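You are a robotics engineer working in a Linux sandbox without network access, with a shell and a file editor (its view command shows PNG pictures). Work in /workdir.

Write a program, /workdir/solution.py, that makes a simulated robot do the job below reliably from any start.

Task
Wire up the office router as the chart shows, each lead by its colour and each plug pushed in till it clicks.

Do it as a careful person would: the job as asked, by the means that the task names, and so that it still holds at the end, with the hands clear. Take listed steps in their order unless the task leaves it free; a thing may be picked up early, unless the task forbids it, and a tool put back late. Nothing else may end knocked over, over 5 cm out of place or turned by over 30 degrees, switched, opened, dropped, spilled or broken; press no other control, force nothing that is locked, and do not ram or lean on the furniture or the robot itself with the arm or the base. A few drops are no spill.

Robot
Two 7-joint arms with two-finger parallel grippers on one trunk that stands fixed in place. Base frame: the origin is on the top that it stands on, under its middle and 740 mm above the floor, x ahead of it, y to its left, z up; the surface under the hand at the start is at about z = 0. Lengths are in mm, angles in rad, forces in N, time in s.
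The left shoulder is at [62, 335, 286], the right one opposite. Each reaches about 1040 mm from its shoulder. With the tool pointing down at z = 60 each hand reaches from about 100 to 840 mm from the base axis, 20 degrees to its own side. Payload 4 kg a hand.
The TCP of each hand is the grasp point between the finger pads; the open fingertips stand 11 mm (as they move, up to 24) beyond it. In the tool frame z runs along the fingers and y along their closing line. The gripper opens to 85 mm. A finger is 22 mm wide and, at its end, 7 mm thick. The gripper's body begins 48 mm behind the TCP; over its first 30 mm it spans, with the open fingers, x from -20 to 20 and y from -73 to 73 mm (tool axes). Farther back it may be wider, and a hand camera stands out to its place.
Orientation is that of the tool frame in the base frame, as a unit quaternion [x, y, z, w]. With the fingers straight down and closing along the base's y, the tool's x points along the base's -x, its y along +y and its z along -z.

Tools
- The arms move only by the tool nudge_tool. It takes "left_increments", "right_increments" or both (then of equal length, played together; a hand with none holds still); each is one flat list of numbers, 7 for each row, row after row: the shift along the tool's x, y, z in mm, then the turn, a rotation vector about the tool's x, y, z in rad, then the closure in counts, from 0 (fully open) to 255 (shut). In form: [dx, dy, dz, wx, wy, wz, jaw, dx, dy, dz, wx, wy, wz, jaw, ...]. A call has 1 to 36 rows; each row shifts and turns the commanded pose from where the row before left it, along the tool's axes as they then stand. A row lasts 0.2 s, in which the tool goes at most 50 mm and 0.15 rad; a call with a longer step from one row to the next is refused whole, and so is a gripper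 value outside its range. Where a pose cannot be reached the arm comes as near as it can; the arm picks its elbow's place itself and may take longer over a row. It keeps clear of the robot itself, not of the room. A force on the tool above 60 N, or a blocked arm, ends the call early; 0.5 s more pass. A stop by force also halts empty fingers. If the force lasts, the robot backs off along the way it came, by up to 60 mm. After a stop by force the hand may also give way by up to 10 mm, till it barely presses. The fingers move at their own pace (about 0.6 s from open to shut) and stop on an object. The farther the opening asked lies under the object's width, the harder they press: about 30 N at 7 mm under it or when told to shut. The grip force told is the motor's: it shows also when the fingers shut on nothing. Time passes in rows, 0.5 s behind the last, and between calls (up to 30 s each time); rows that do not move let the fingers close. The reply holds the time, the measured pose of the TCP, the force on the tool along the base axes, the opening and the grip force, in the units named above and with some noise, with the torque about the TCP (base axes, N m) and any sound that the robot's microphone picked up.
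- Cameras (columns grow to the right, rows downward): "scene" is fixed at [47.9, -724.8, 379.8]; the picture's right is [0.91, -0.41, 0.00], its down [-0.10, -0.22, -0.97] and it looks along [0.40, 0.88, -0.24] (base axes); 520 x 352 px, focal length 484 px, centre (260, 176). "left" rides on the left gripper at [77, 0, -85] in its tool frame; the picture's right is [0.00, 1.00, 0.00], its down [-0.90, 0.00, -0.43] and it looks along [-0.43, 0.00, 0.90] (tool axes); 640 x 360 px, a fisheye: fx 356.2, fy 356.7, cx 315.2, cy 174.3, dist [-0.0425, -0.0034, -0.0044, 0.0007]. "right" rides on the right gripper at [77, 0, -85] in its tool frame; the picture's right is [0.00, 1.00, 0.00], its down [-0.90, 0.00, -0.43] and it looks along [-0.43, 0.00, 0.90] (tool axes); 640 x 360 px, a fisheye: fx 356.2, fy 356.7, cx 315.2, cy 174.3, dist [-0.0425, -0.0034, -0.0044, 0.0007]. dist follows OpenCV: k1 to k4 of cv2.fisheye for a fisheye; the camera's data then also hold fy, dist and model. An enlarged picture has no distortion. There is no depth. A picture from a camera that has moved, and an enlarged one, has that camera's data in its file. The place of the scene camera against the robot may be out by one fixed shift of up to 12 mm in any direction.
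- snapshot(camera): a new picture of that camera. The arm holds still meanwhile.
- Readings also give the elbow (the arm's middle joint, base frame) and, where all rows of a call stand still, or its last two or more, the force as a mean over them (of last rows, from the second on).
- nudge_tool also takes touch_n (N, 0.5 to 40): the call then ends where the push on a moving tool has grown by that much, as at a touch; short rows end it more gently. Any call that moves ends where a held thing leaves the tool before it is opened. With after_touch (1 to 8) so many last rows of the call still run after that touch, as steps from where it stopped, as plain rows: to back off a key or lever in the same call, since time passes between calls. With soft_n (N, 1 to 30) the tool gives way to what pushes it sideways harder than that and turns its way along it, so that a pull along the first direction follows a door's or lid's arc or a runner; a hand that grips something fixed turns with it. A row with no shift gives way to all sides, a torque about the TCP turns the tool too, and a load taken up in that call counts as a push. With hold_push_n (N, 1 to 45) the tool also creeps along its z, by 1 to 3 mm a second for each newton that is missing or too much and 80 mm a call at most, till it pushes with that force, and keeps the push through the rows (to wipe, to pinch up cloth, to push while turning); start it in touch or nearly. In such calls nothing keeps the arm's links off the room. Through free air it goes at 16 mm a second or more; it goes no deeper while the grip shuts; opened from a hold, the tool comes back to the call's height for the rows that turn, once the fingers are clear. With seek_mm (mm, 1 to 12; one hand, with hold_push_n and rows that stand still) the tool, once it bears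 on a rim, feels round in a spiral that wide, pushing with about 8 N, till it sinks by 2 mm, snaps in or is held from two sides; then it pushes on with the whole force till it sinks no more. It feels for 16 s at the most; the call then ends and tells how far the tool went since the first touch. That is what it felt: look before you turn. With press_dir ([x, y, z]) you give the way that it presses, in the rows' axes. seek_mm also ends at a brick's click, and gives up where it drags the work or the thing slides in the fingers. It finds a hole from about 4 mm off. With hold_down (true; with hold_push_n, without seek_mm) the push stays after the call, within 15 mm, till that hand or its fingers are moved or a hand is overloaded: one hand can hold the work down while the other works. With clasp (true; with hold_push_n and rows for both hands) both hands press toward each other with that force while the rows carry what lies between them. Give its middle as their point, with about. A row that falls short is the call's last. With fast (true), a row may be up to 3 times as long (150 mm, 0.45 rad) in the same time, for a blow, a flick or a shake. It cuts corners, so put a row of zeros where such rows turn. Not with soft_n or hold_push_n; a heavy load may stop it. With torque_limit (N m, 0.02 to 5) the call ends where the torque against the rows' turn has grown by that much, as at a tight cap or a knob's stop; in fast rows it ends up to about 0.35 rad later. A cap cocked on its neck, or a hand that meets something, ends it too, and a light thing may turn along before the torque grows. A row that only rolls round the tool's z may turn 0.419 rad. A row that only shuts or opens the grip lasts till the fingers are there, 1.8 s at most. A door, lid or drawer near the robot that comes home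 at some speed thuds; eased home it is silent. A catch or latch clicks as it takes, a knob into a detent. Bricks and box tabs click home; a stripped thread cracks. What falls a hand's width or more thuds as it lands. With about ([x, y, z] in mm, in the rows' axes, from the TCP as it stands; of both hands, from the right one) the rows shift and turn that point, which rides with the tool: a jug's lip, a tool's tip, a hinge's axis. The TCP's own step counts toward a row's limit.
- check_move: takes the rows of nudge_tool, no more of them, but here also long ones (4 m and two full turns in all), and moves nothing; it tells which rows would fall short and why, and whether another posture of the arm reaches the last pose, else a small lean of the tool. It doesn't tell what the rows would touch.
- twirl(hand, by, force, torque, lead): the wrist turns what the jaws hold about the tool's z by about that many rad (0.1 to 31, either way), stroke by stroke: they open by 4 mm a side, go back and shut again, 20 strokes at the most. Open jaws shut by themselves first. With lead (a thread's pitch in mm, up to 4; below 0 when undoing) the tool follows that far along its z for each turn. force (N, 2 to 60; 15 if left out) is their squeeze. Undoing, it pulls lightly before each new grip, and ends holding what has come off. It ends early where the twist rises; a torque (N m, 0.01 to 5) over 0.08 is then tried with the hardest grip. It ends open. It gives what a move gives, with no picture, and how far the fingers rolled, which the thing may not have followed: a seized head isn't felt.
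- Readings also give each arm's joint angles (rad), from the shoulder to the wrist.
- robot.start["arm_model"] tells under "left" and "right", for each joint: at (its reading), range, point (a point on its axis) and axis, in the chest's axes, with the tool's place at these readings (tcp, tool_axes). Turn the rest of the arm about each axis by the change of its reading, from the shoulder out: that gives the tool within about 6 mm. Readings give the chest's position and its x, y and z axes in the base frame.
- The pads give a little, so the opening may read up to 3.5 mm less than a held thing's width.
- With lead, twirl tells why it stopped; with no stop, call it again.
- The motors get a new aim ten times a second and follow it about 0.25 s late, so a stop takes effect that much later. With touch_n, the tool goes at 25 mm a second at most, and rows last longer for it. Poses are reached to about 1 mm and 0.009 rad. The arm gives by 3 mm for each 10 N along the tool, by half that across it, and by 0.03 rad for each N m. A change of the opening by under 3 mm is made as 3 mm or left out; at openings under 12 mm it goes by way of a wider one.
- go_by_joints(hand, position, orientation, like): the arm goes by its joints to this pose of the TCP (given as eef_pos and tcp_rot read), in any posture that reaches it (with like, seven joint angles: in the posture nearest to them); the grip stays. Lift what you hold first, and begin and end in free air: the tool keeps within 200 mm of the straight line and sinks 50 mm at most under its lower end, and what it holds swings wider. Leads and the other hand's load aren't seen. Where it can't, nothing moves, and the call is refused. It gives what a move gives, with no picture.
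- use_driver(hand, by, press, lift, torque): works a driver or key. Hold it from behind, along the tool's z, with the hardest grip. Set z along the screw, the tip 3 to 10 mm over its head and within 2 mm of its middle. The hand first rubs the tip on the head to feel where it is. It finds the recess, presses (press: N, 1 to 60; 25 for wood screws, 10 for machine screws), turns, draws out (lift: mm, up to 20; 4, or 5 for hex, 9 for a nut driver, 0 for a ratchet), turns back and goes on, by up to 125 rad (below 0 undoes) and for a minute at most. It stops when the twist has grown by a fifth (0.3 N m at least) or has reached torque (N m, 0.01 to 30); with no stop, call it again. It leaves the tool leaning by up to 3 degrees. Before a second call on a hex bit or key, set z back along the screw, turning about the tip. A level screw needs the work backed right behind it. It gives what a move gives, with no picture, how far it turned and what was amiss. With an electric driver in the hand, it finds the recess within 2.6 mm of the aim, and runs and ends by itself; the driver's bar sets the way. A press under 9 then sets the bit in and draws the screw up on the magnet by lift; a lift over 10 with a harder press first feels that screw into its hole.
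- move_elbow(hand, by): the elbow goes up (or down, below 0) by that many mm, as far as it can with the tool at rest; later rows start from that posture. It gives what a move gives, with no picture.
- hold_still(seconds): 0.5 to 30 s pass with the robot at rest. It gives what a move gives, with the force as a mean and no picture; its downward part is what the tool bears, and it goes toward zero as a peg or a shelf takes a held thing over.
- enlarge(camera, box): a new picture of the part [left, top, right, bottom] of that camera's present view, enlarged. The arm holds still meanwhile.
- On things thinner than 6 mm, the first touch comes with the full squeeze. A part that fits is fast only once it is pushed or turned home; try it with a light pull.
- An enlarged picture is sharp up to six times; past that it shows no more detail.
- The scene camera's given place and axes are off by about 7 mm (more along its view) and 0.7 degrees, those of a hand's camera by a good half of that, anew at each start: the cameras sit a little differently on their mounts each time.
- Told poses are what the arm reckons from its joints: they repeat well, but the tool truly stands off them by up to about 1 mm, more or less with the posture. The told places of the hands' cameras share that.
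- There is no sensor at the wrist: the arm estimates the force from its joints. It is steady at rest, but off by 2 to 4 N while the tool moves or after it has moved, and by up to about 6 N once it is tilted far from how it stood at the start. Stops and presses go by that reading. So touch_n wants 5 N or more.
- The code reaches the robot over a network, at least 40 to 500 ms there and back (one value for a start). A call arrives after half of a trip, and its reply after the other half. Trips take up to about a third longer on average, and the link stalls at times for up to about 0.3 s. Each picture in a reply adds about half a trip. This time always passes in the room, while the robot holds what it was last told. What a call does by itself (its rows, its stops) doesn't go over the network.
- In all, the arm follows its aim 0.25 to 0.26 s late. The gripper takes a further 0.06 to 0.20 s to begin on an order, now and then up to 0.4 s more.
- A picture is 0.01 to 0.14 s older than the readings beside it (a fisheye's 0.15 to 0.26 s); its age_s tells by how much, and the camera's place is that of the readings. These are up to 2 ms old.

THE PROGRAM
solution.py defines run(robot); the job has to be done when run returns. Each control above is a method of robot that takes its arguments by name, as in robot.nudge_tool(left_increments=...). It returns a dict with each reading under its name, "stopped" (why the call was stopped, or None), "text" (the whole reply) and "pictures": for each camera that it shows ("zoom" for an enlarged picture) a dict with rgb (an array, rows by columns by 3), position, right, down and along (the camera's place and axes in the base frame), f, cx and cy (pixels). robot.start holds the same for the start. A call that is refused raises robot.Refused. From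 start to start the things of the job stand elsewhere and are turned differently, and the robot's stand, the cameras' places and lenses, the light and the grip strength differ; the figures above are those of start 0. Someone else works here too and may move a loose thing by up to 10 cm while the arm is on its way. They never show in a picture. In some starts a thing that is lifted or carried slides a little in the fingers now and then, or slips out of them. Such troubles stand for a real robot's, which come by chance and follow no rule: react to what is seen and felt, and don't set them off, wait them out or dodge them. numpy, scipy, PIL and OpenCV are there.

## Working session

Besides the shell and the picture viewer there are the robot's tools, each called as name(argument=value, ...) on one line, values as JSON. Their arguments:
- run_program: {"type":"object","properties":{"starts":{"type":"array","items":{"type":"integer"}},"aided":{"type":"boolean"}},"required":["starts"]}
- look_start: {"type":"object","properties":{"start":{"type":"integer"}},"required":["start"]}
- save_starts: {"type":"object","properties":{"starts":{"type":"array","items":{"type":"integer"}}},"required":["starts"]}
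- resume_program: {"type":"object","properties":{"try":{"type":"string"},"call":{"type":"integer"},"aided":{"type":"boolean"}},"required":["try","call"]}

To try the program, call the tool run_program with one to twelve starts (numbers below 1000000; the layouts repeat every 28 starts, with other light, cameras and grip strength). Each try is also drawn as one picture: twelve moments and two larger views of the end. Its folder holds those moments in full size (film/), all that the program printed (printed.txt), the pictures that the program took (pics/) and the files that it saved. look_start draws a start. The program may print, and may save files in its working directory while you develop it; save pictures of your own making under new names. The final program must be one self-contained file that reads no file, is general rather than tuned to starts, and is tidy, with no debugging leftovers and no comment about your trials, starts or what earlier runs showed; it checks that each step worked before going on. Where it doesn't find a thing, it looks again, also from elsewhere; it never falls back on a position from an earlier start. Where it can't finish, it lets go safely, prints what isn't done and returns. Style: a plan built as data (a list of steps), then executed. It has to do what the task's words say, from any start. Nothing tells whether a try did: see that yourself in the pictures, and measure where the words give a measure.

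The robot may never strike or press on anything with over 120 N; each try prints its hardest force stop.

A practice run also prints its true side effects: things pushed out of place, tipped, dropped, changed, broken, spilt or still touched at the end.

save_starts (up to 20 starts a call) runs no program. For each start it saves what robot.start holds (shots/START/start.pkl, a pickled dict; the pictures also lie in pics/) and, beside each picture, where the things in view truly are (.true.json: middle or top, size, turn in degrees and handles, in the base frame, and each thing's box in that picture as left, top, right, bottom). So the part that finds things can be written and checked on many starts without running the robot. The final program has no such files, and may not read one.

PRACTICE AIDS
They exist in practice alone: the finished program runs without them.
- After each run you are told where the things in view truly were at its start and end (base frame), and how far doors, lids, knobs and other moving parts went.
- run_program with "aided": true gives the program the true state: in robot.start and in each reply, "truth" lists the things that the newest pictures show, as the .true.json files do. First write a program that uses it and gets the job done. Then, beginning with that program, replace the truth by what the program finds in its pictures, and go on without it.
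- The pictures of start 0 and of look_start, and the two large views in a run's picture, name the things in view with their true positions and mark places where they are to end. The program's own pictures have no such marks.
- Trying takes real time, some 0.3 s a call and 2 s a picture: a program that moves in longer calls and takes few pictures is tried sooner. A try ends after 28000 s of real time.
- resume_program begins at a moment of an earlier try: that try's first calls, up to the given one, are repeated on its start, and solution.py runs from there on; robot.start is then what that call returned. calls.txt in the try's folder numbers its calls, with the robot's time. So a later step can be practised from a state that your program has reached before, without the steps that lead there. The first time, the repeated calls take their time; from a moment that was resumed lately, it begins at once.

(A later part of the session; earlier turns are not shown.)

View /workdir/v/scene_0.png

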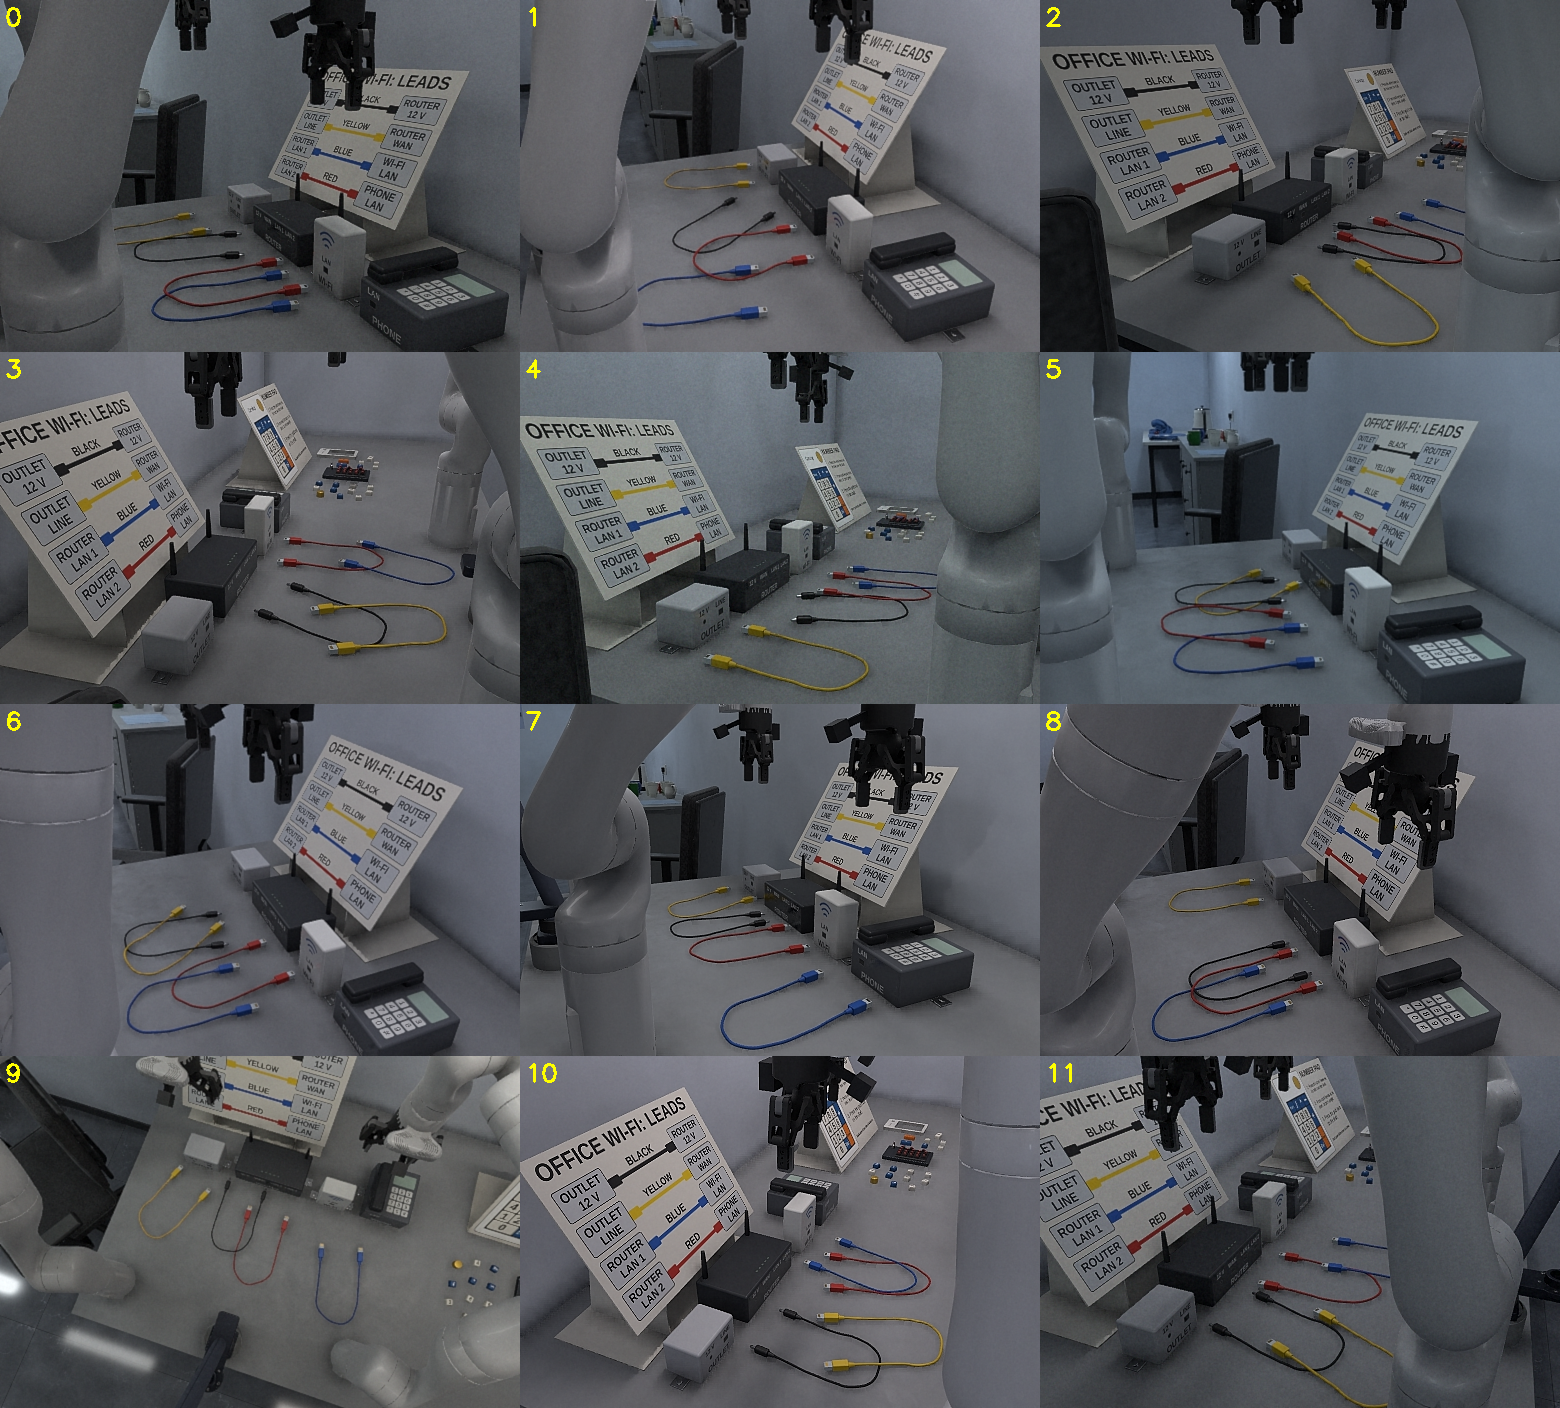

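View /workdir/v/left_0.png

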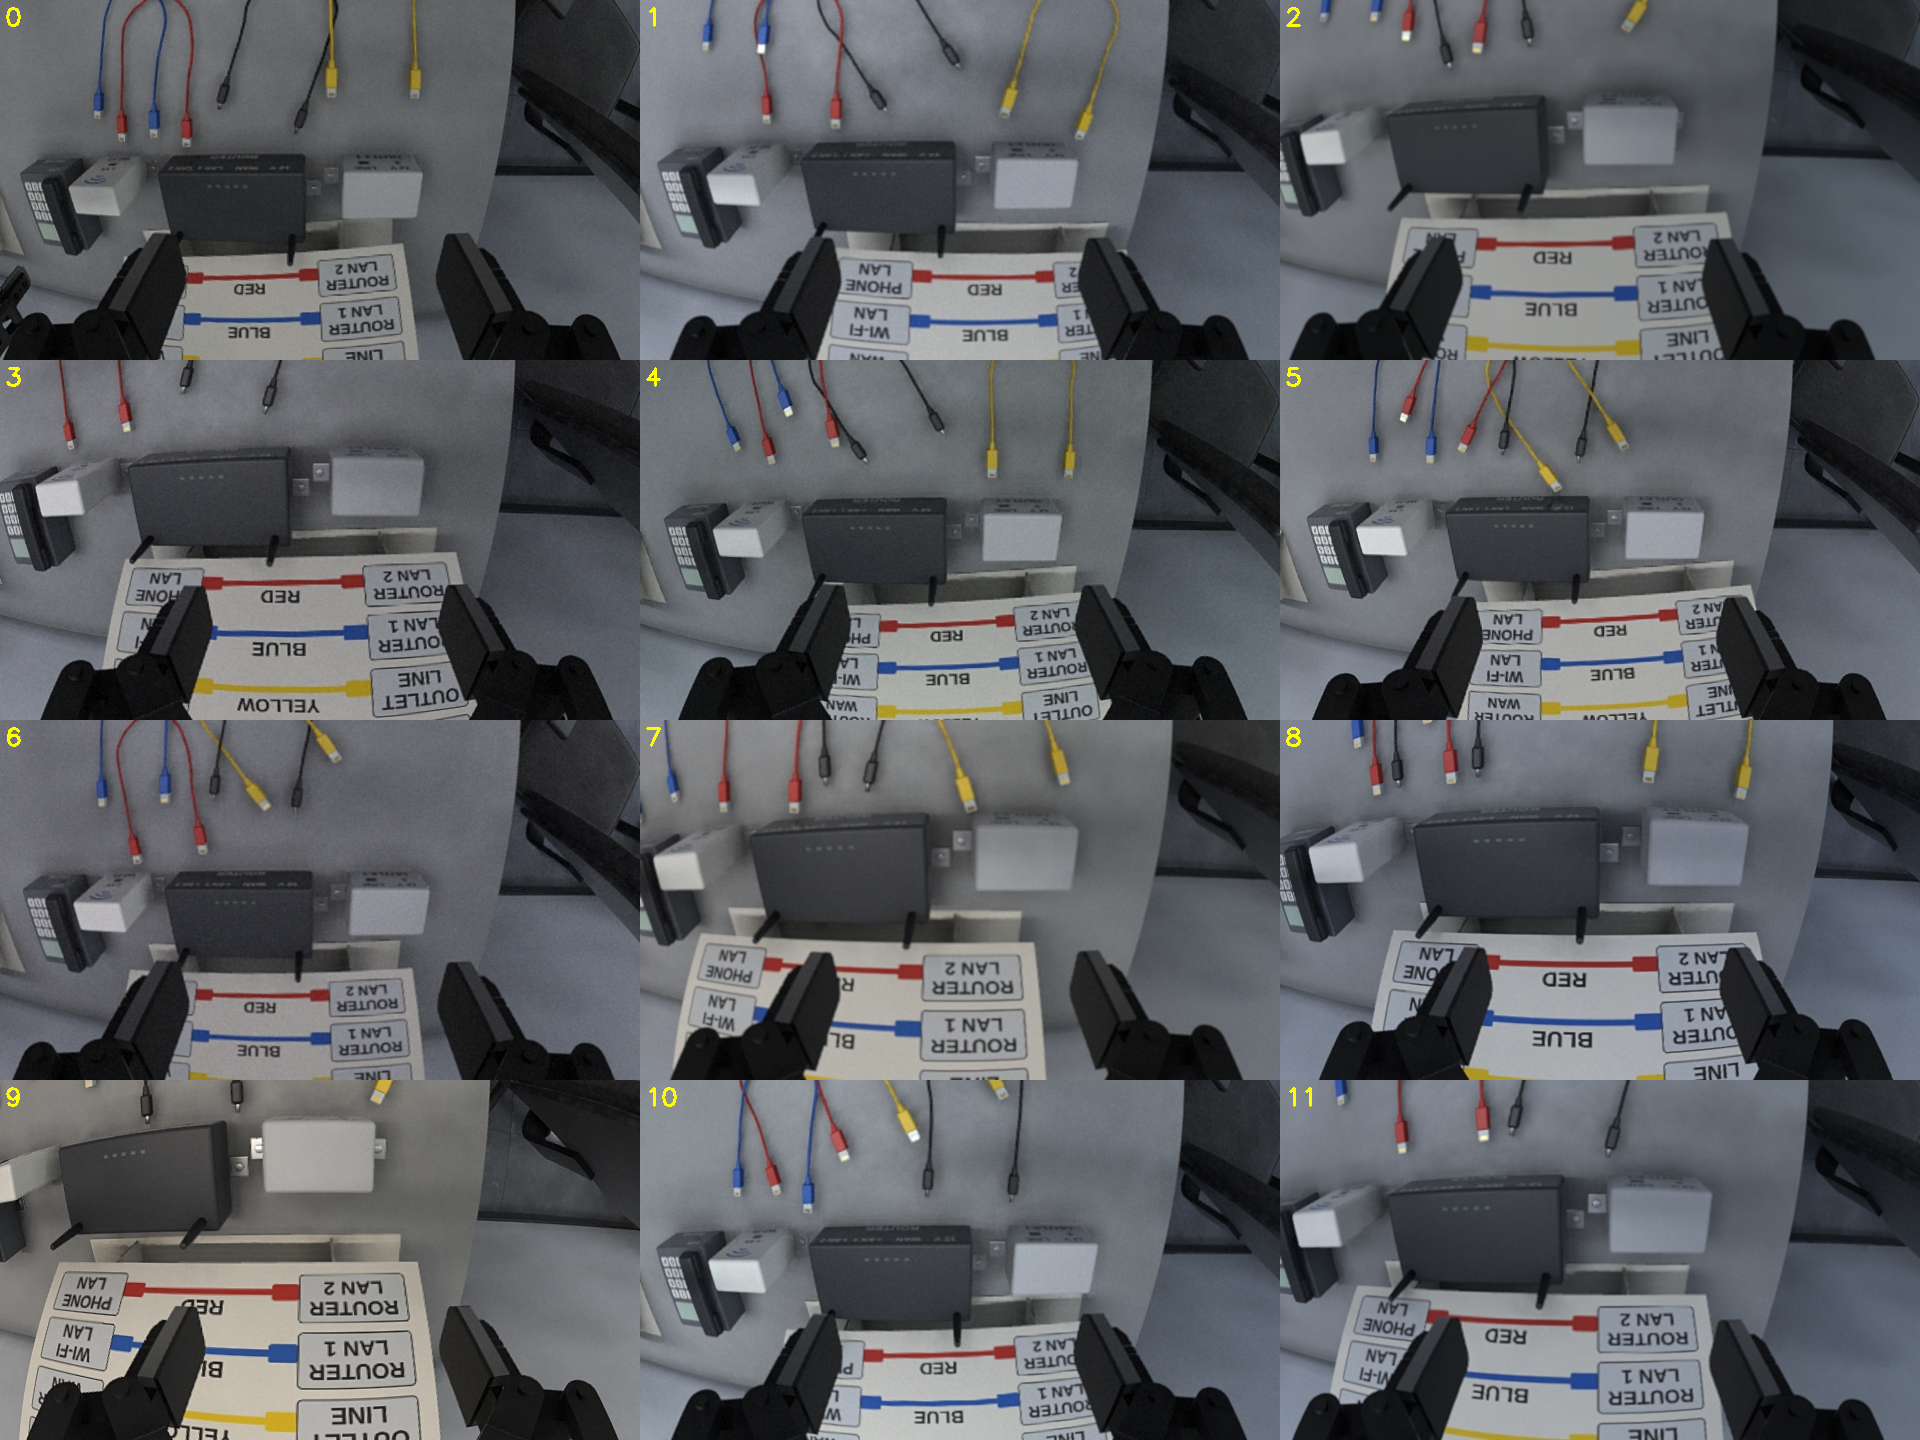

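View /workdir/v/scene_12.png

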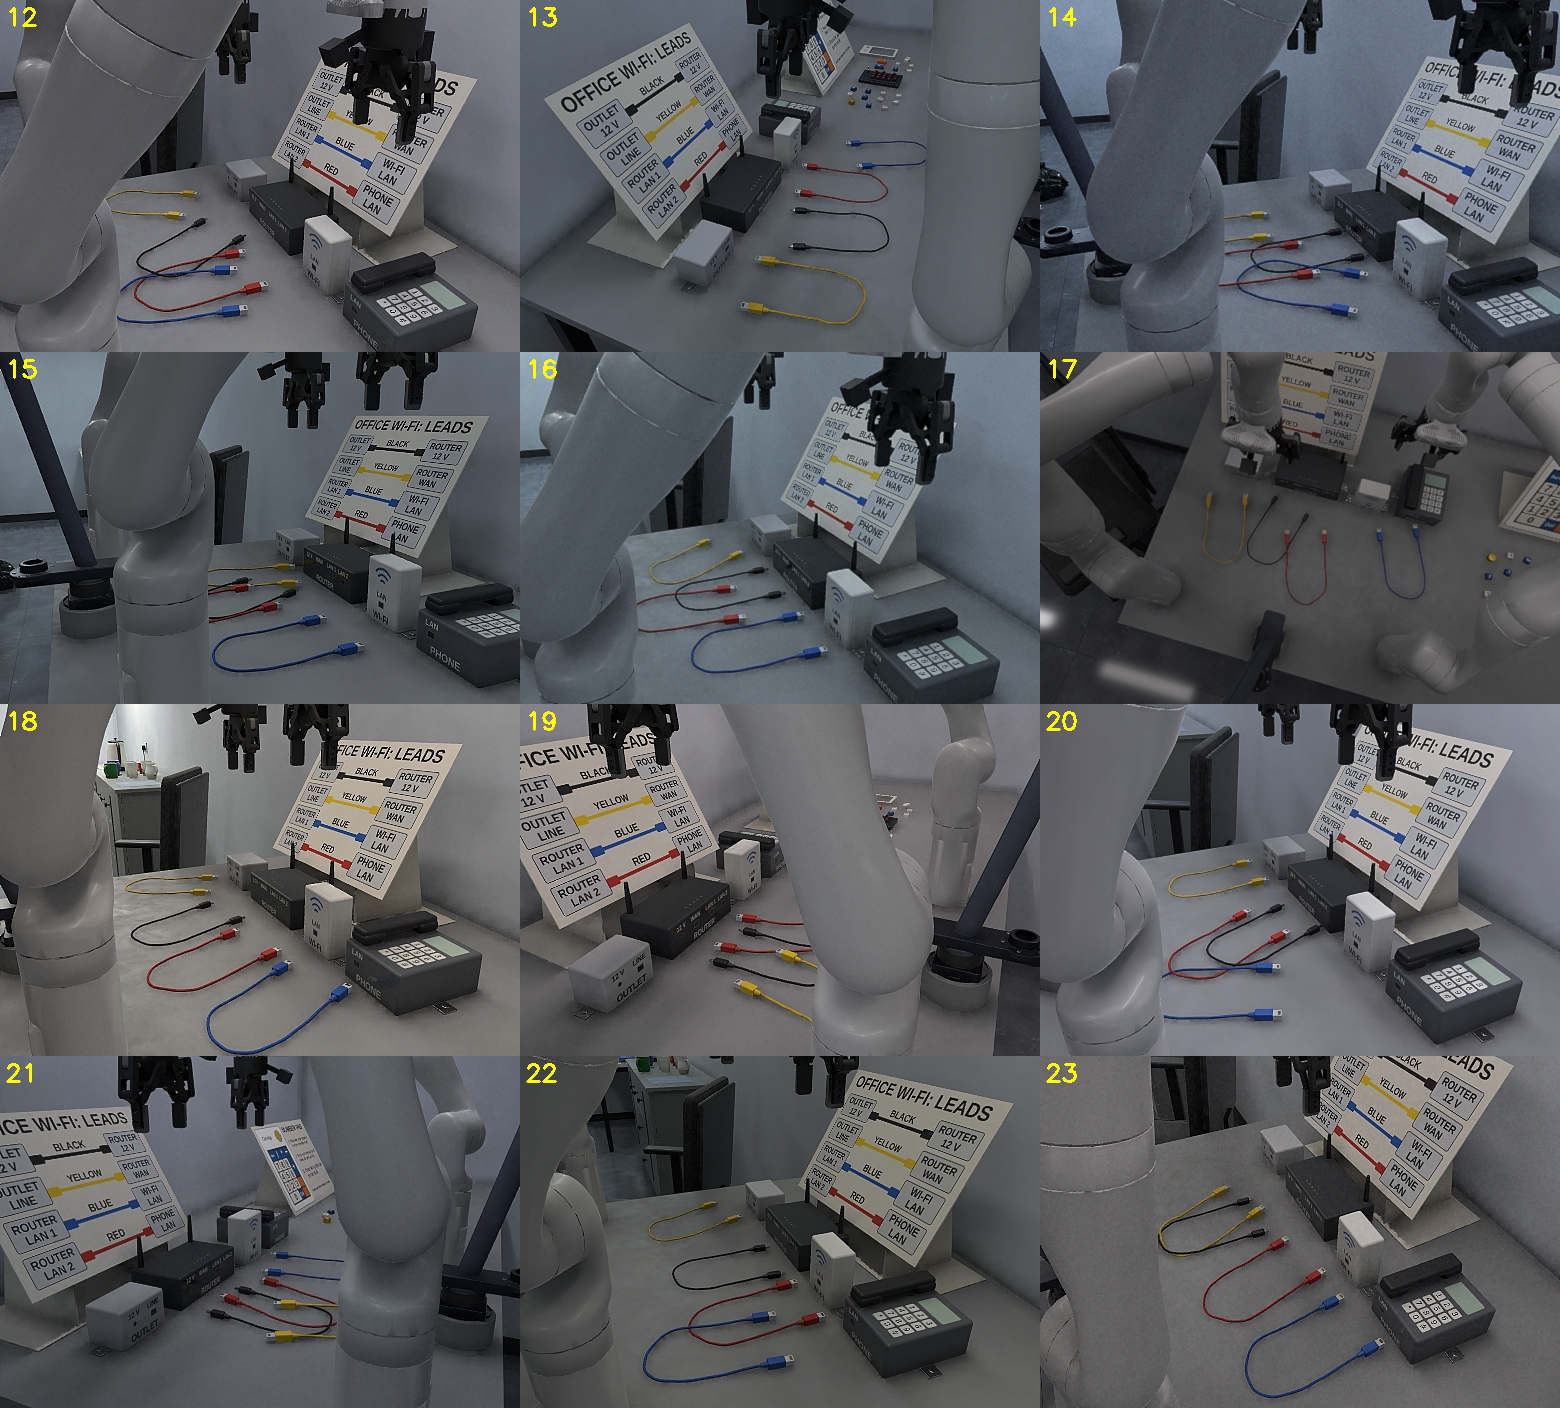

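```bash
cd /workdir; python3 - <<'E'
import json,pickle
for s in range(28):
    th={}
    for c in ('scene','left','right'):
        for t in json.load(open(f'shots/{s}/pics/000_{c}.true.json'))['things']:
            th[(t['name'],tuple(t['centre']))]=t
    d=pickle.load(open(f'shots/{s}/start.pkl','rb'))
    print(s,' '.join(f"{k[0][:3]}({k[1][0]:.0f},{k[1][1]:.0f},{k[1][2]:.0f}|{t['yaw']+90:.0f},{t['tilt']})" for k,t in sorted(th.items()) if 'lead' not in k[0]), d['chest position'])
print(set(k[0] for k in th))
E
```

```text
0 bla(356,61,7|-20,90) bla(392,164,7|-20,90) blu(354,-145,7|-13,90) blu(389,-48,7|-7,90) cha(659,102,170|5,0) red(393,-107,7|-8,90) red(405,2,7|-6,90) yel(337,315,7|3,90) yel(339,204,7|0,89) [0.0, 0.2, 285.5]
1 bla(329,114,7|31,90) bla(386,19,7|31,90) blu(262,-250,7|-12,90) blu(284,-142,7|-12,90) cha(670,155,170|-1,0) red(386,-150,7|-6,90) red(398,-40,7|-6,90) yel(386,188,7|-15,90) yel(414,294,7|-15,90) [-0.0, 0.2, 285.8]
2 bla(361,101,7|7,90) bla(383,-7,7|11,90) blu(273,-221,7|-13,90) blu(297,-114,7|-13,90) cha(672,135,170|2,0) red(334,-62,7|-10,90) red(362,41,7|-11,90) yel(288,134,7|-31,90) yel(344,229,7|-31,90) [0.1, -0.1, 285.8]
3 bla(347,-10,7|-17,90) bla(380,95,7|-17,90) blu(236,-240,7|-14,90) blu(262,-133,7|-14,90) cha(655,113,170|2,0) red(385,-105,7|6,90) red(397,-215,7|6,90) yel(241,151,7|24,90) yel(287,51,7|25,88) [-0.1, -0.1, 285.9]
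4 bla(336,106,7|28,90) bla(373,-3,7|32,90) blu(291,-111,7|18,90) blu(334,-215,7|22,90) cha(667,126,170|4,0) red(341,-39,7|10,90) red(359,-148,7|12,90) yel(386,291,7|1,90) yel(388,181,7|1,90) [-0.2, 0.0, 285.8]
5 bla(359,2,7|-11,90) bla(373,108,7|-11,90) blu(351,-224,7|-7,90) blu(362,-114,7|-9,90) cha(662,153,170|4,0) red(296,-147,7|-28,90) red(351,-52,7|-30,89) yel(354,156,7|32,88) yel(414,63,7|33,90) [-0.1, 0.0, 285.8]
6 bla(320,40,7|-9,89) bla(341,149,7|-9,90) blu(311,-144,7|-3,90) blu(315,-33,7|-4,89) cha(663,102,170|2,0) red(392,14,7|6,90) red(404,-96,7|6,90) yel(272,187,7|36,90) yel(336,96,7|36,90) [0.1, -0.2, 286.0]
7 bla(385,2,7|-1,90) bla(396,56,7|-15,90) blu(371,-252,7|10,90) blu(390,-360,7|10,90) cha(663,22,170|0,0) div(338,-556,6|9,0) red(399,-148,7|-6,90) red(412,-39,7|-6,90) thr(286,-556,6|11,0) vol(395,-556,8|90,0) yel(385,263,7|19,90) yel(420,159,7|17,90) [0.1, -0.1, 285.8]
8 bla(383,-15,7|-3,90) bla(385,-125,7|1,90) blu(309,-78,7|4,90) blu(319,-188,7|4,90) cha(659,86,170|0,0) div(338,-556,6|9,0) red(385,-50,7|2,90) red(387,-160,7|2,90) thr(286,-556,6|11,0) vol(395,-556,8|90,0) yel(391,175,7|-6,90) yel(403,284,7|-6,90) [-0.2, 0.1, 285.8]
9 bla(415,133,7|1,90) bla(417,23,7|1,90) blu(309,-183,7|12,90) blu(332,-290,7|12,90) cha(677,110,170|0,0) red(350,49,7|2,90) red(353,-61,7|2,90) yel(363,187,7|-22,90) yel(405,289,7|-22,90) [0.0, -0.1, 285.8]
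10 bla(384,67,7|-5,90) bla(390,172,7|-3,90) blu(367,-206,7|-10,90) blu(398,-93,7|-6,90) cha(651,83,170|3,0) div(338,-556,6|9,0) red(332,-43,7|19,90) red(370,-144,7|12,90) thr(286,-556,6|11,0) vol(395,-556,8|90,0) yel(261,146,7|28,88) yel(313,44,7|25,90) [-0.0, 0.1, 285.9]
11 bla(377,65,7|-13,90) bla(402,172,7|-13,90) blu(289,-75,7|6,88) blu(302,-185,7|7,90) cha(651,64,170|0,0) red(378,27,7|3,90) red(383,-82,7|3,90) vol(395,-556,8|90,0) yel(253,78,7|-22,90) yel(294,180,7|-21,89) [0.2, -0.1, 285.9]
12 bla(326,108,7|27,90) bla(375,10,7|26,90) blu(287,-185,7|-14,90) blu(312,-76,7|-18,88) cha(660,18,170|4,0) div(338,-556,6|9,0) red(342,-146,7|-3,90) red(347,-34,7|-9,89) vol(395,-556,8|90,0) yel(285,160,7|-34,90) yel(346,252,7|-34,90) [0.1, -0.1, 285.8]
13 bla(326,113,7|19,90) bla(361,9,7|19,90) blu(266,-217,7|30,90) blu(321,-313,7|30,90) cha(650,58,170|1,0) div(338,-556,6|9,0) red(374,-52,7|12,90) red(396,-160,7|12,90) thr(286,-556,6|11,0) vol(395,-556,8|90,0) yel(346,279,7|12,90) yel(370,171,7|12,90) [-0.0, 0.2, 285.7]
14 bla(414,-56,7|-3,90) bla(419,54,7|-3,90) blu(316,-193,7|-36,90) blu(382,-104,7|-37,89) cha(673,3,170|2,0) red(303,-78,7|-8,90) red(316,31,7|-7,88) vol(395,-556,8|90,0) yel(268,84,7|-13,90) yel(293,192,7|-13,90) [0.0, 0.0, 285.7]
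15 bla(298,103,7|12,90) bla(359,3,7|21,90) blu(342,-125,7|1,90) blu(344,-235,7|1,90) cha(661,122,170|3,0) red(284,65,7|2,90) red(298,-45,7|9,90) yel(383,55,7|-19,90) yel(419,159,7|-19,90) [0.1, 0.1, 285.9]
16 bla(399,-6,7|-3,90) bla(406,104,7|-3,90) blu(388,-199,7|-5,90) blu(397,-90,7|-5,90) cha(664,126,170|4,0) red(295,-56,7|-10,90) red(313,53,7|-11,89) vol(395,-556,8|90,0) yel(331,291,7|28,90) yel(383,194,7|28,90) [0.1, 0.1, 285.7]
17 bla(368,0,7|-14,90) bla(396,106,7|-15,90) blu(371,-227,7|22,90) blu(412,-329,7|22,90) cha(666,110,170|0,0) red(292,36,7|16,90) red(321,-71,7|16,90) yel(343,297,7|14,90) yel(370,190,7|14,90) [-0.2, -0.2, 285.7]
18 bla(334,108,7|16,90) bla(365,3,7|16,90) blu(360,-208,7|25,90) blu(406,-309,7|25,90) cha(659,29,170|2,0) red(329,-53,7|19,90) red(364,-157,7|19,90) yel(349,193,7|-27,90) yel(400,290,7|-27,90) [0.0, -0.1, 285.7]
19 bla(362,96,7|2,90) bla(367,-14,7|3,90) blu(278,-197,7|24,90) blu(322,-297,7|24,90) cha(661,-3,170|-5,0) red(377,50,7|9,90) red(394,-58,7|9,90) yel(268,29,7|-11,89) yel(288,137,7|-11,90) [-0.2, -0.1, 285.7]
20 bla(386,44,7|18,90) bla(420,-60,7|18,90) blu(254,-233,7|-24,90) blu(295,-130,7|-24,89) cha(652,28,170|1,0) red(312,48,7|24,90) red(352,-54,7|20,90) yel(396,282,7|1,90) yel(398,172,7|1,90) [-0.1, -0.2, 285.7]
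21 bla(377,110,7|-2,90) bla(381,1,7|-3,90) blu(369,-110,7|14,90) blu(397,-216,7|14,90) cha(656,113,170|0,0) red(354,-58,7|-10,90) red(386,48,7|-14,90) vol(395,-556,8|90,0) yel(247,135,7|31,90) yel(284,24,7|22,89) [-0.1, -0.1, 285.8]
22 bla(394,-76,7|-4,90) bla(402,33,7|-4,90) blu(315,-301,7|-7,90) blu(328,-192,7|-7,90) cha(663,-29,170|5,0) red(400,-117,7|2,90) red(404,-227,7|2,90) yel(353,296,7|19,90) yel(389,192,7|19,90) [0.2, 0.0, 285.8]
23 bla(334,46,7|-2,90) bla(340,154,7|-1,90) blu(388,-172,7|8,90) blu(403,-281,7|8,90) cha(663,102,170|3,0) red(358,1,7|15,90) red(387,-106,7|15,90) yel(305,209,7|21,90) yel(351,108,7|24,90) [-0.2, 0.1, 285.7]
24 bla(329,-99,7|-25,90) bla(376,0,7|-25,90) blu(350,-332,7|-17,90) blu(382,-227,7|-17,90) cha(656,27,170|3,0) red(320,-155,7|-19,90) red(357,-51,7|-19,90) yel(296,187,7|5,90) yel(305,77,7|5,90) [0.2, 0.0, 285.9]
25 bla(329,-14,7|-27,90) bla(401,94,7|-25,90) blu(283,-81,7|10,90) blu(301,-189,7|10,90) cha(663,103,170|-2,0) red(369,-176,7|-4,90) red(377,-66,7|-4,90) yel(357,148,7|-9,90) yel(361,45,7|-6,90) [-0.2, 0.1, 285.9]
26 bla(398,58,7|-10,90) bla(417,167,7|-10,90) blu(348,-334,7|-9,90) blu(366,-235,7|-4,90) cha(659,118,170|2,0) red(319,-77,7|26,90) red(365,-177,7|26,90) yel(412,324,7|3,90) yel(419,214,7|3,90) [0.1, 0.3, 285.8]
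27 bla(384,68,7|-8,90) bla(399,177,7|-8,90) blu(335,-335,7|-8,90) blu(351,-226,7|-8,90) cha(651,-22,170|0,0) red(375,-167,7|-3,90) red(380,-57,7|-3,90) yel(263,50,7|-10,90) yel(282,158,7|-10,88) [0.0, 0.1, 285.9]
{'chart', 'blue plug', 'red lead', 'red plug', 'blue lead', 'yellow lead', 'black lead', 'yellow plug', 'black plug'}
```

```bash
cd /workdir; cat > base.py <<'E'
import numpy as np, cv2, pickle, time
from scipy.spatial.transform import Rotation as Rot

def attitude(yaw=0.0, tilt=0.0, roll=0.0):
    down = np.diag([-1.0, 1.0, -1.0])
    return Rot.from_euler('ZXY', [yaw, roll, -tilt]).as_matrix() @ down

class Arm:
    def __init__(self, robot, side):
        self.robot, self.side = robot, side
        self.jaw = 0
        self.read(robot.start)
    def read(self, r):
        self.r = r
        s = self.side
        self.p = np.array(r[s + '_eef_pos'], float)
        self.R = Rot.from_quat(r[s + '_tcp_rot']).as_matrix()
        self.force = np.array(r[s + '_wrist_force'], float)
        self.gap = r[s + '_finger_gap']
    def rows(self, p, R, jaw, step=40, turn=0.12):
        rv = Rot.from_matrix(self.R.T @ R).as_rotvec()
        n = max(1, int(np.ceil(max(np.linalg.norm(p - self.p) / step, np.linalg.norm(rv) / turn))))
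        out = []
        for i in range(n):
            Ri = self.R @ Rot.from_rotvec(rv * i / n).as_matrix()
            out += [*(Ri.T @ (p - self.p) / n), *(rv / n), jaw]
        return [float(v) for v in out]
    def send(self, rows, **kw):
        r = self.robot.nudge_tool(**{self.side + '_increments': rows}, **kw)
        self.read(r)
        return r
    def move(self, p=None, R=None, jaw=None, step=40, turn=0.12, **kw):
        if jaw is not None: self.jaw = jaw
        p = self.p if p is None else np.array(p, float)
        R = self.R if R is None else R
        return self.send(self.rows(p, R, self.jaw, step, turn), **kw)
E
cat base.py > solution.py; cat >> solution.py <<'E'
def run(robot):
    L, Rr = Arm(robot, 'left'), Arm(robot, 'right')
    out = {}
    d = np.radians
    Rr.move([330, -330, 300], attitude())
    r = L.move([300, 200, 250], attitude(0, d(0)))
    print(r['text']); print(r.keys(), r['pictures'].keys())
    for y in (240, 80):
        r = L.move([380, y, 100], attitude(0, d(30)))
        print(r['text'])
        r = robot.snapshot(camera='left'); out[f'L{y}'] = r
        print(r['text'])
        r = robot.enlarge(camera='left', box=[195, 60, 435, 200]); out[f'L{y}z'] = r
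        print(r['text'], {k: {a: b for a, b in v.items() if a != 'rgb'} for k, v in r['pictures'].items()}, r['pictures']['zoom']['rgb'].shape)
    L.move([330, 330, 300], attitude())
    Rr.move([300, -200, 250], attitude())
    for y in (-230, -80):
        r = Rr.move([380, y, 100], attitude(0, d(30)))
        print(r['text'])
        r = robot.snapshot(camera='right'); out[f'R{y}'] = r
        r = robot.enlarge(camera='right', box=[195, 60, 435, 200]); out[f'R{y}z'] = r
    r = Rr.move([385, -75, 60], attitude(0, d(0)))
    out['plug'] = robot.snapshot(camera='right')
    out['plugz'] = robot.enlarge(camera='right', box=[195, 100, 435, 260])
    pickle.dump(out, open('out.pkl', 'wb'))
E
```

```text
(no output)
```

run_program(starts=[0], aided=true)

```text
start 0: the program ran to its end; ended at 22 s after 19 calls; force stops 0; side effects: none; picture: runs/004_start0/film.png
truly, at the start (base frame, mm): black lead middle [265.0, 150.0, 3.0]; black plug middle [392.0, 164.0, 7.0], turned -110.0 degrees; black plug middle [356.0, 61.0, 7.0], turned -110.0 degrees; yellow lead middle [220.0, 257.0, 4.0]; yellow plug middle [337.0, 315.0, 7.0], turned -87.0 degrees; yellow plug middle [339.0, 204.0, 7.0], turned -90.0 degrees; blue lead middle [256.0, -74.0, 3.0]; blue plug middle [389.0, -48.0, 7.0], turned -97.0 degrees; blue plug middle [354.0, -145.0, 7.0], turned -103.0 degrees; red lead middle [283.0, -37.0, 4.0]; red plug middle [405.0, 2.0, 7.0], turned -96.0 degrees; red plug middle [393.0, -107.0, 7.0], turned -98.0 degrees; chart middle [659.0, 102.0, 170.0], turned -85.0 degrees
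truly, at the end (base frame, mm): black lead middle [265.0, 150.0, 3.0]; black plug middle [392.0, 164.0, 7.0], turned -110.0 degrees; black plug middle [356.0, 61.0, 7.0], turned -110.0 degrees; yellow lead middle [220.0, 257.0, 4.0]; yellow plug middle [337.0, 315.0, 7.0], turned -87.0 degrees; yellow plug middle [339.0, 204.0, 7.0], turned -90.0 degrees; blue lead middle [256.0, -74.0, 3.0]; blue plug middle [389.0, -48.0, 7.0], turned -97.0 degrees; blue plug middle [354.0, -145.0, 7.0], turned -103.0 degrees; red lead middle [283.0, -37.0, 4.0]; red plug middle [405.0, 2.0, 7.0], turned -96.0 degrees; red plug middle [393.0, -107.0, 7.0], turned -98.0 degrees; chart middle [659.0, 102.0, 170.0], turned -85.0 degrees
3.0, 658.1]
right_eef_pos: [329.7, -330.3, 299.9]
right_tcp_rot: [0.0, 1.0, 0.001, 0.0]
right_wrist_force: [1.5, -0.6, -1.0]
right_ft_torque: [-0.01, 0.17, -0.08]
right_finger_gap: 85.2
right_gripper_force: 0.0
right_joint angles: [0.698, -0.112, 0.637, 1.969, 0.068, 1.262, 3.058]
right_elbow: [31.2, -362.9, 704.0]
left joints allow a turn about the tool's z of: [2.269, -6.283]
chest position: [0.0, 0.2, 285.5]
chest axes: [[1.0, 0.0, 0.0], [0.0, 1.0, 0.0], [0.0, 0.0, 1.0]]
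taken
2.44 times; it has an f, cx and cy of its own {'zoom': {'position': array([272.3,  81.1, 134.5]), 'right': array([1.e-04, 1.e+00, 8.e-04]), 'down': array([ 5.611e-01, -7.000e-04,  8.278e-01]), 'along': array([ 8.278e-01,  3.000e-04, -5.611e-01]), 'f': 870.8, 'cx': 320.4, 'cy': 439.3, 'age_s': 0.218}} (640, 640, 3)
time: 17.3
left_eef_pos: [329.6, 329.4, 299.5]
left_tcp_rot: [0.0, 1.0, 0.001, -0.001]
left_wrist_force: [-1.2, 1.2, 0.8]
left_ft_torque: [-0.01, -0.32, -0.09]
left_finger_gap: 85.2
left_gripper_force: 0.1
left_joint angles: [0.667, -0.105, 0.607, 1.967, 0.065, 1.264, 3.06]
left_elbow: [32.1, 360.0, 704.9]
right_eef_pos: [362.0, -223.1, 133.3]
right_tcp_rot: [0.002, 0.98, 0.0, 0.201]
right_wrist_force: [1.4, -0.1, 0.4]
right_ft_torque: [0.04, 0.17, 0.04]
right_finger_gap: 85.2
right_gripper_force: 0.0
right_joint angles: [1.025, 0.18, 0.572, 2.531, 0.721, 0.131, 1.958]
right_elbow: [105.9, -265.8, 699.0]
right hand out of reach, approached as far as the arm can: row 4 (row 4: joint 4 at its end (1 is at the shoulder); short by 4.0 mm and 0.017 rad)
right joints allow a turn about the tool's z of: [5.934, -1.571]
chest position: [0.0, 0.2, 285.5]
chest axes: [[1.0, 0.0, 0.0], [0.0, 1.0, 0.0], [0.0, 0.0, 1.0]]
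time: 19.6
left_eef_pos: [329.6, 329.3, 299.6]
left_tcp_rot: [0.0, 1.0, 0.001, -0.001]
left_wrist_force: [-1.3, 1.3, 0.8]
left_ft_torque: [-0.02, -0.33, -0.09]
left_finger_gap: 85.2
left_gripper_force: 0.0
left_joint angles: [0.667, -0.105, 0.607, 1.967, 0.065, 1.264, 3.06]
left_elbow: [32.1, 360.0, 704.9]
right_eef_pos: [381.3, -80.1, 101.4]
right_tcp_rot: [0.001, 0.966, 0.001, 0.26]
right_wrist_force: [0.1, -0.4, 0.8]
right_ft_torque: [0.07, 0.06, -0.19]
right_finger_gap: 85.2
right_gripper_force: 0.0
right_joint angles: [1.538, 0.546, 0.756, 2.334, 0.674, 0.075, 1.553]
right_elbow: [74.0, -108.2, 643.0]
right joints allow a turn about the tool's z of: [6.283, -2.269]
chest position: [0.0, 0.2, 285.5]
chest axes: [[1.0, 0.0, 0.0], [0.0, 1.0, 0.0], [0.0, 0.0, 1.0]]
```

```bash
cd /workdir; ls -R runs/004_start0 | head -70; cat runs/004_start0/calls.txt | cut -c1-200; grep -v -e chest -e elbow -e torque -e gripper_force runs/004_start0/printed.txt | head -70
```

```text
runs/004_start0:
calls.txt
film
film.png
out.pkl
pics
printed.txt
solution.py

runs/004_start0/film:
00_0s.png
01_0s.png
02_7s.png
03_7s.png
04_7s.png
05_14s.png
06_14s.png
07_20s.png
08_20s.png
09_20s.png
10_22s.png
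11_22s.png

runs/004_start0/pics:
000_left.json
000_left.png
000_right.json
000_right.png
000_scene.json
000_scene.png
005_left.json
005_left.png
006_zoom.json
006_zoom.png
008_left.json
008_left.png
009_zoom.json
009_zoom.png
014_right.json
014_right.png
015_zoom.json
015_zoom.png
018_right.json
018_right.png
019_zoom.json
019_zoom.png
021_right.json
021_right.png
022_zoom.json
022_zoom.png
1 3.5 s nudge_tool
2 4.8 s nudge_tool
3 6.9 s nudge_tool
4 7.0 s snapshot
5 7.0 s enlarge
6 9.5 s nudge_tool
7 9.6 s snapshot
8 9.6 s enlarge
9 14.0 s nudge_tool
10 15.4 s nudge_tool
11 17.3 s nudge_tool
12 17.4 s snapshot
13 17.4 s enlarge
14 19.6 s nudge_tool
15 19.7 s snapshot
16 19.8 s enlarge
17 22.2 s nudge_tool
18 22.2 s snapshot
19 22.3 s enlarge
time: 4.8
left_eef_pos: [299.1, 200.4, 249.7]
left_tcp_rot: [0.001, 1.0, 0.001, 0.0]
left_wrist_force: [0.5, 0.4, 2.0]
left_finger_gap: 85.2
left_joint angles: [0.41, -0.01, -0.08, 2.07, 0.0, 1.084, 2.651]
right_eef_pos: [329.7, -330.3, 299.9]
right_tcp_rot: [0.0, 1.0, 0.001, 0.0]
right_wrist_force: [1.6, -0.5, -0.9]
right_finger_gap: 85.2
right_joint angles: [0.698, -0.112, 0.637, 1.969, 0.068, 1.262, 3.058]
left joints allow a turn about the tool's z of: [0.349, -5.585]
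time: 6.9
left_eef_pos: [361.8, 229.9, 133.5]
left_tcp_rot: [0.001, 0.98, -0.002, 0.2]
left_wrist_force: [-0.3, 0.4, 1.3]
left_finger_gap: 85.2
left_joint angles: [0.702, 0.159, 0.236, 2.531, 0.995, 0.168, 1.705]
left hand out of reach, approached as far as the arm can: row 4 (row 4: joint 4 at its end (1 is at the shoulder); short by 4.0 mm and 0.017 rad)
right_eef_pos: [329.7, -330.3, 299.9]
right_tcp_rot: [0.0, 1.0, 0.001, 0.0]
right_wrist_force: [1.6, -0.6, -0.9]
right_finger_gap: 85.2
right_joint angles: [0.698, -0.11, 0.637, 1.969, 0.068, 1.264, 3.058]
left joints allow a turn about the tool's z of: [1.571, -5.061]
taken
2.44 times; it has an f, cx and cy of its own {'zoom': {'position': array([258. , 230.3, 181.4]), 'right': array([ 0.0015,  1.    , -0.0023]), 'down': array([0.6604, 0.0008, 0.7509]), 'along': array([ 0.7509, -0.0027, -0.6604]), 'f': 870.8, 'cx': 320.4, 'cy': 439.3, 'age_s': 0.202}} (640, 640, 3)
time: 9.5
left_eef_pos: [381.4, 81.4, 100.7]
left_tcp_rot: [0.0, 0.965, 0.001, 0.261]
left_wrist_force: [-1.0, 1.1, 1.0]
left_finger_gap: 85.2
left_joint angles: [1.286, 0.48, 0.4, 2.327, 1.372, 0.25, 0.859]
right_eef_pos: [329.7, -330.3, 299.9]
right_tcp_rot: [0.0, 1.0, 0.001, 0.0]
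right_wrist_force: [1.5, -0.6, -1.0]
right_finger_gap: 85.2
right_joint angles: [0.698, -0.112, 0.637, 1.969, 0.068, 1.262, 3.058]
left joints allow a turn about the tool's z of: [2.269, -6.283]
taken
2.44 times; it has an f, cx and cy of its own {'zoom': {'position': array([272.3,  81.1, 134.5]), 'right': array([1.e-04, 1.e+00, 8.e-04]), 'down': array([ 5.611e-01, -7.000e-04,  8.278e-01]), 'along': array([ 8.278e-01,  3.000e-04, -5.611e-01]), 'f': 870.8, 'cx': 320.4, 'cy': 439.3, 'age_s': 0.218}} (640, 640, 3)
time: 17.3
left_eef_pos: [329.6, 329.4, 299.5]
left_tcp_rot: [0.0, 1.0, 0.001, -0.001]
left_wrist_force: [-1.2, 1.2, 0.8]
left_finger_gap: 85.2
left_joint angles: [0.667, -0.105, 0.607, 1.967, 0.065, 1.264, 3.06]
right_eef_pos: [362.0, -223.1, 133.3]
right_tcp_rot: [0.002, 0.98, 0.0, 0.201]
right_wrist_force: [1.4, -0.1, 0.4]
right_finger_gap: 85.2
right_joint angles: [1.025, 0.18, 0.572, 2.531, 0.721, 0.131, 1.958]
right hand out of reach, approached as far as the arm can: row 4 (row 4: joint 4 at its end (1 is at the shoulder); short by 4.0 mm and 0.017 rad)
right joints allow a turn about the tool's z of: [5.934, -1.571]
time: 19.6
left_eef_pos: [329.6, 329.3, 299.6]
left_tcp_rot: [0.0, 1.0, 0.001, -0.001]
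left_wrist_force: [-1.3, 1.3, 0.8]
left_finger_gap: 85.2
left_joint angles: [0.667, -0.105, 0.607, 1.967, 0.065, 1.264, 3.06]
right_eef_pos: [381.3, -80.1, 101.4]
right_tcp_rot: [0.001, 0.966, 0.001, 0.26]
right_wrist_force: [0.1, -0.4, 0.8]
right_finger_gap: 85.2
right_joint angles: [1.538, 0.546, 0.756, 2.334, 0.674, 0.075, 1.553]
right joints allow a turn about the tool's z of: [6.283, -2.269]
```

View /workdir/runs/004_start0/film.png

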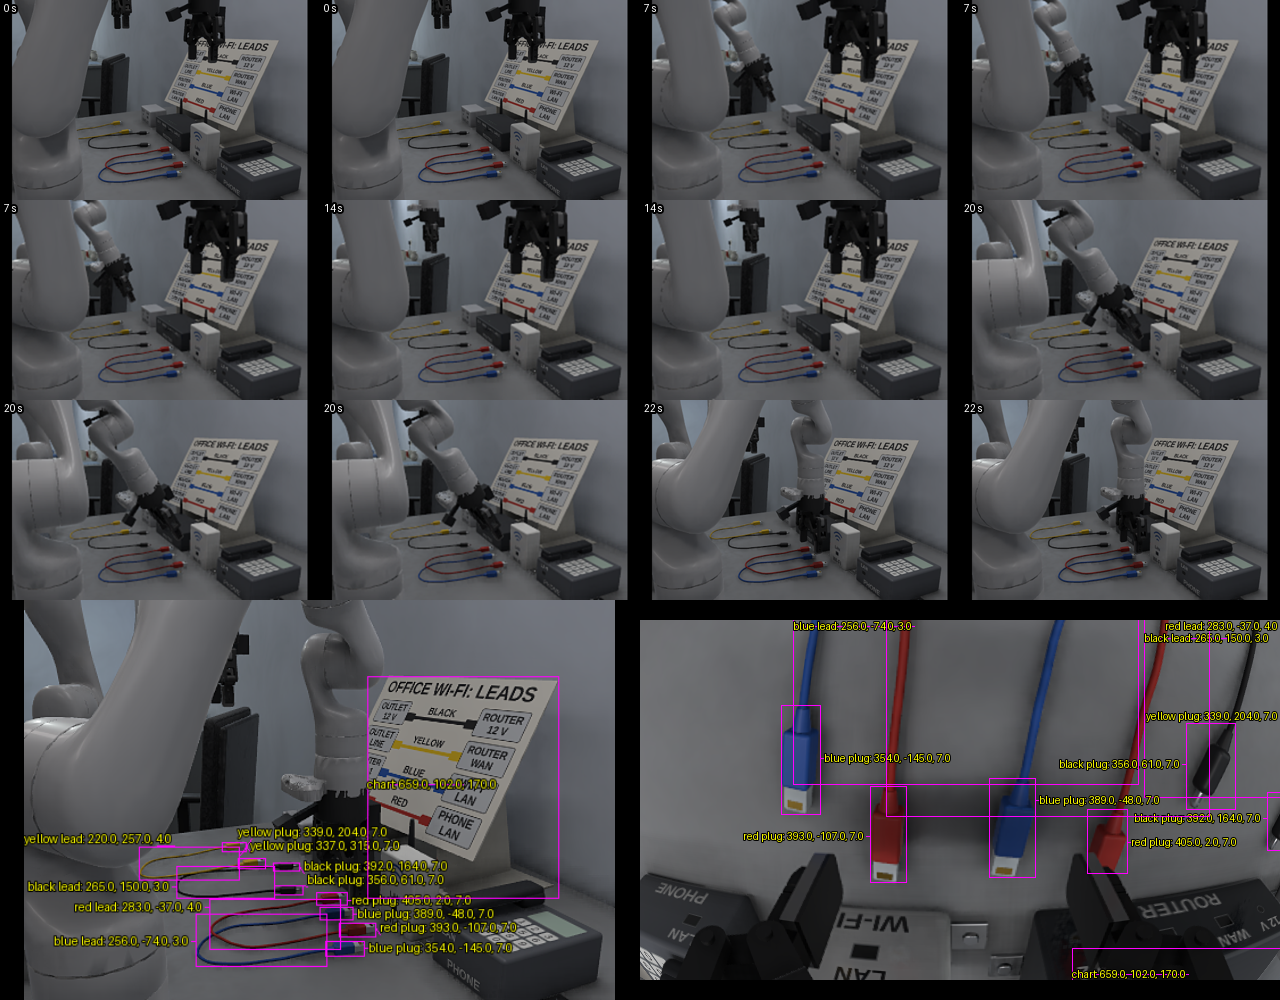

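```bash
cd /workdir; python3 - <<'E'
import cv2,numpy as np
p='runs/004_start0/pics/'
a=[cv2.imread(p+n) for n in ('005_left.png','008_left.png','014_right.png','018_right.png')]
a=[cv2.rotate(x,cv2.ROTATE_180) for x in a]
cv2.imwrite('v/a.png',np.vstack([np.hstack(a[:2]),np.hstack(a[2:])]))
a=[cv2.imread(p+n) for n in ('006_zoom.png','009_zoom.png','015_zoom.png','019_zoom.png','022_zoom.png')]
a=[cv2.rotate(x,cv2.ROTATE_180) for x in a]
cv2.imwrite('v/b.png',np.vstack([np.hstack(a[:2]),np.hstack(a[3:5])]))
E
cat runs/004_start0/pics/022_zoom.json
```

```text
{"position": [307.2, -74.2, 143.6], "right": [-0.0023, 1.0, -0.0054], "down": [0.9022, 0.0044, 0.4313], "along": [0.4313, -0.004, -0.9022], "f": 888.1, "cx": 320.4, "cy": 304.0, "age_s": 0.223}
```

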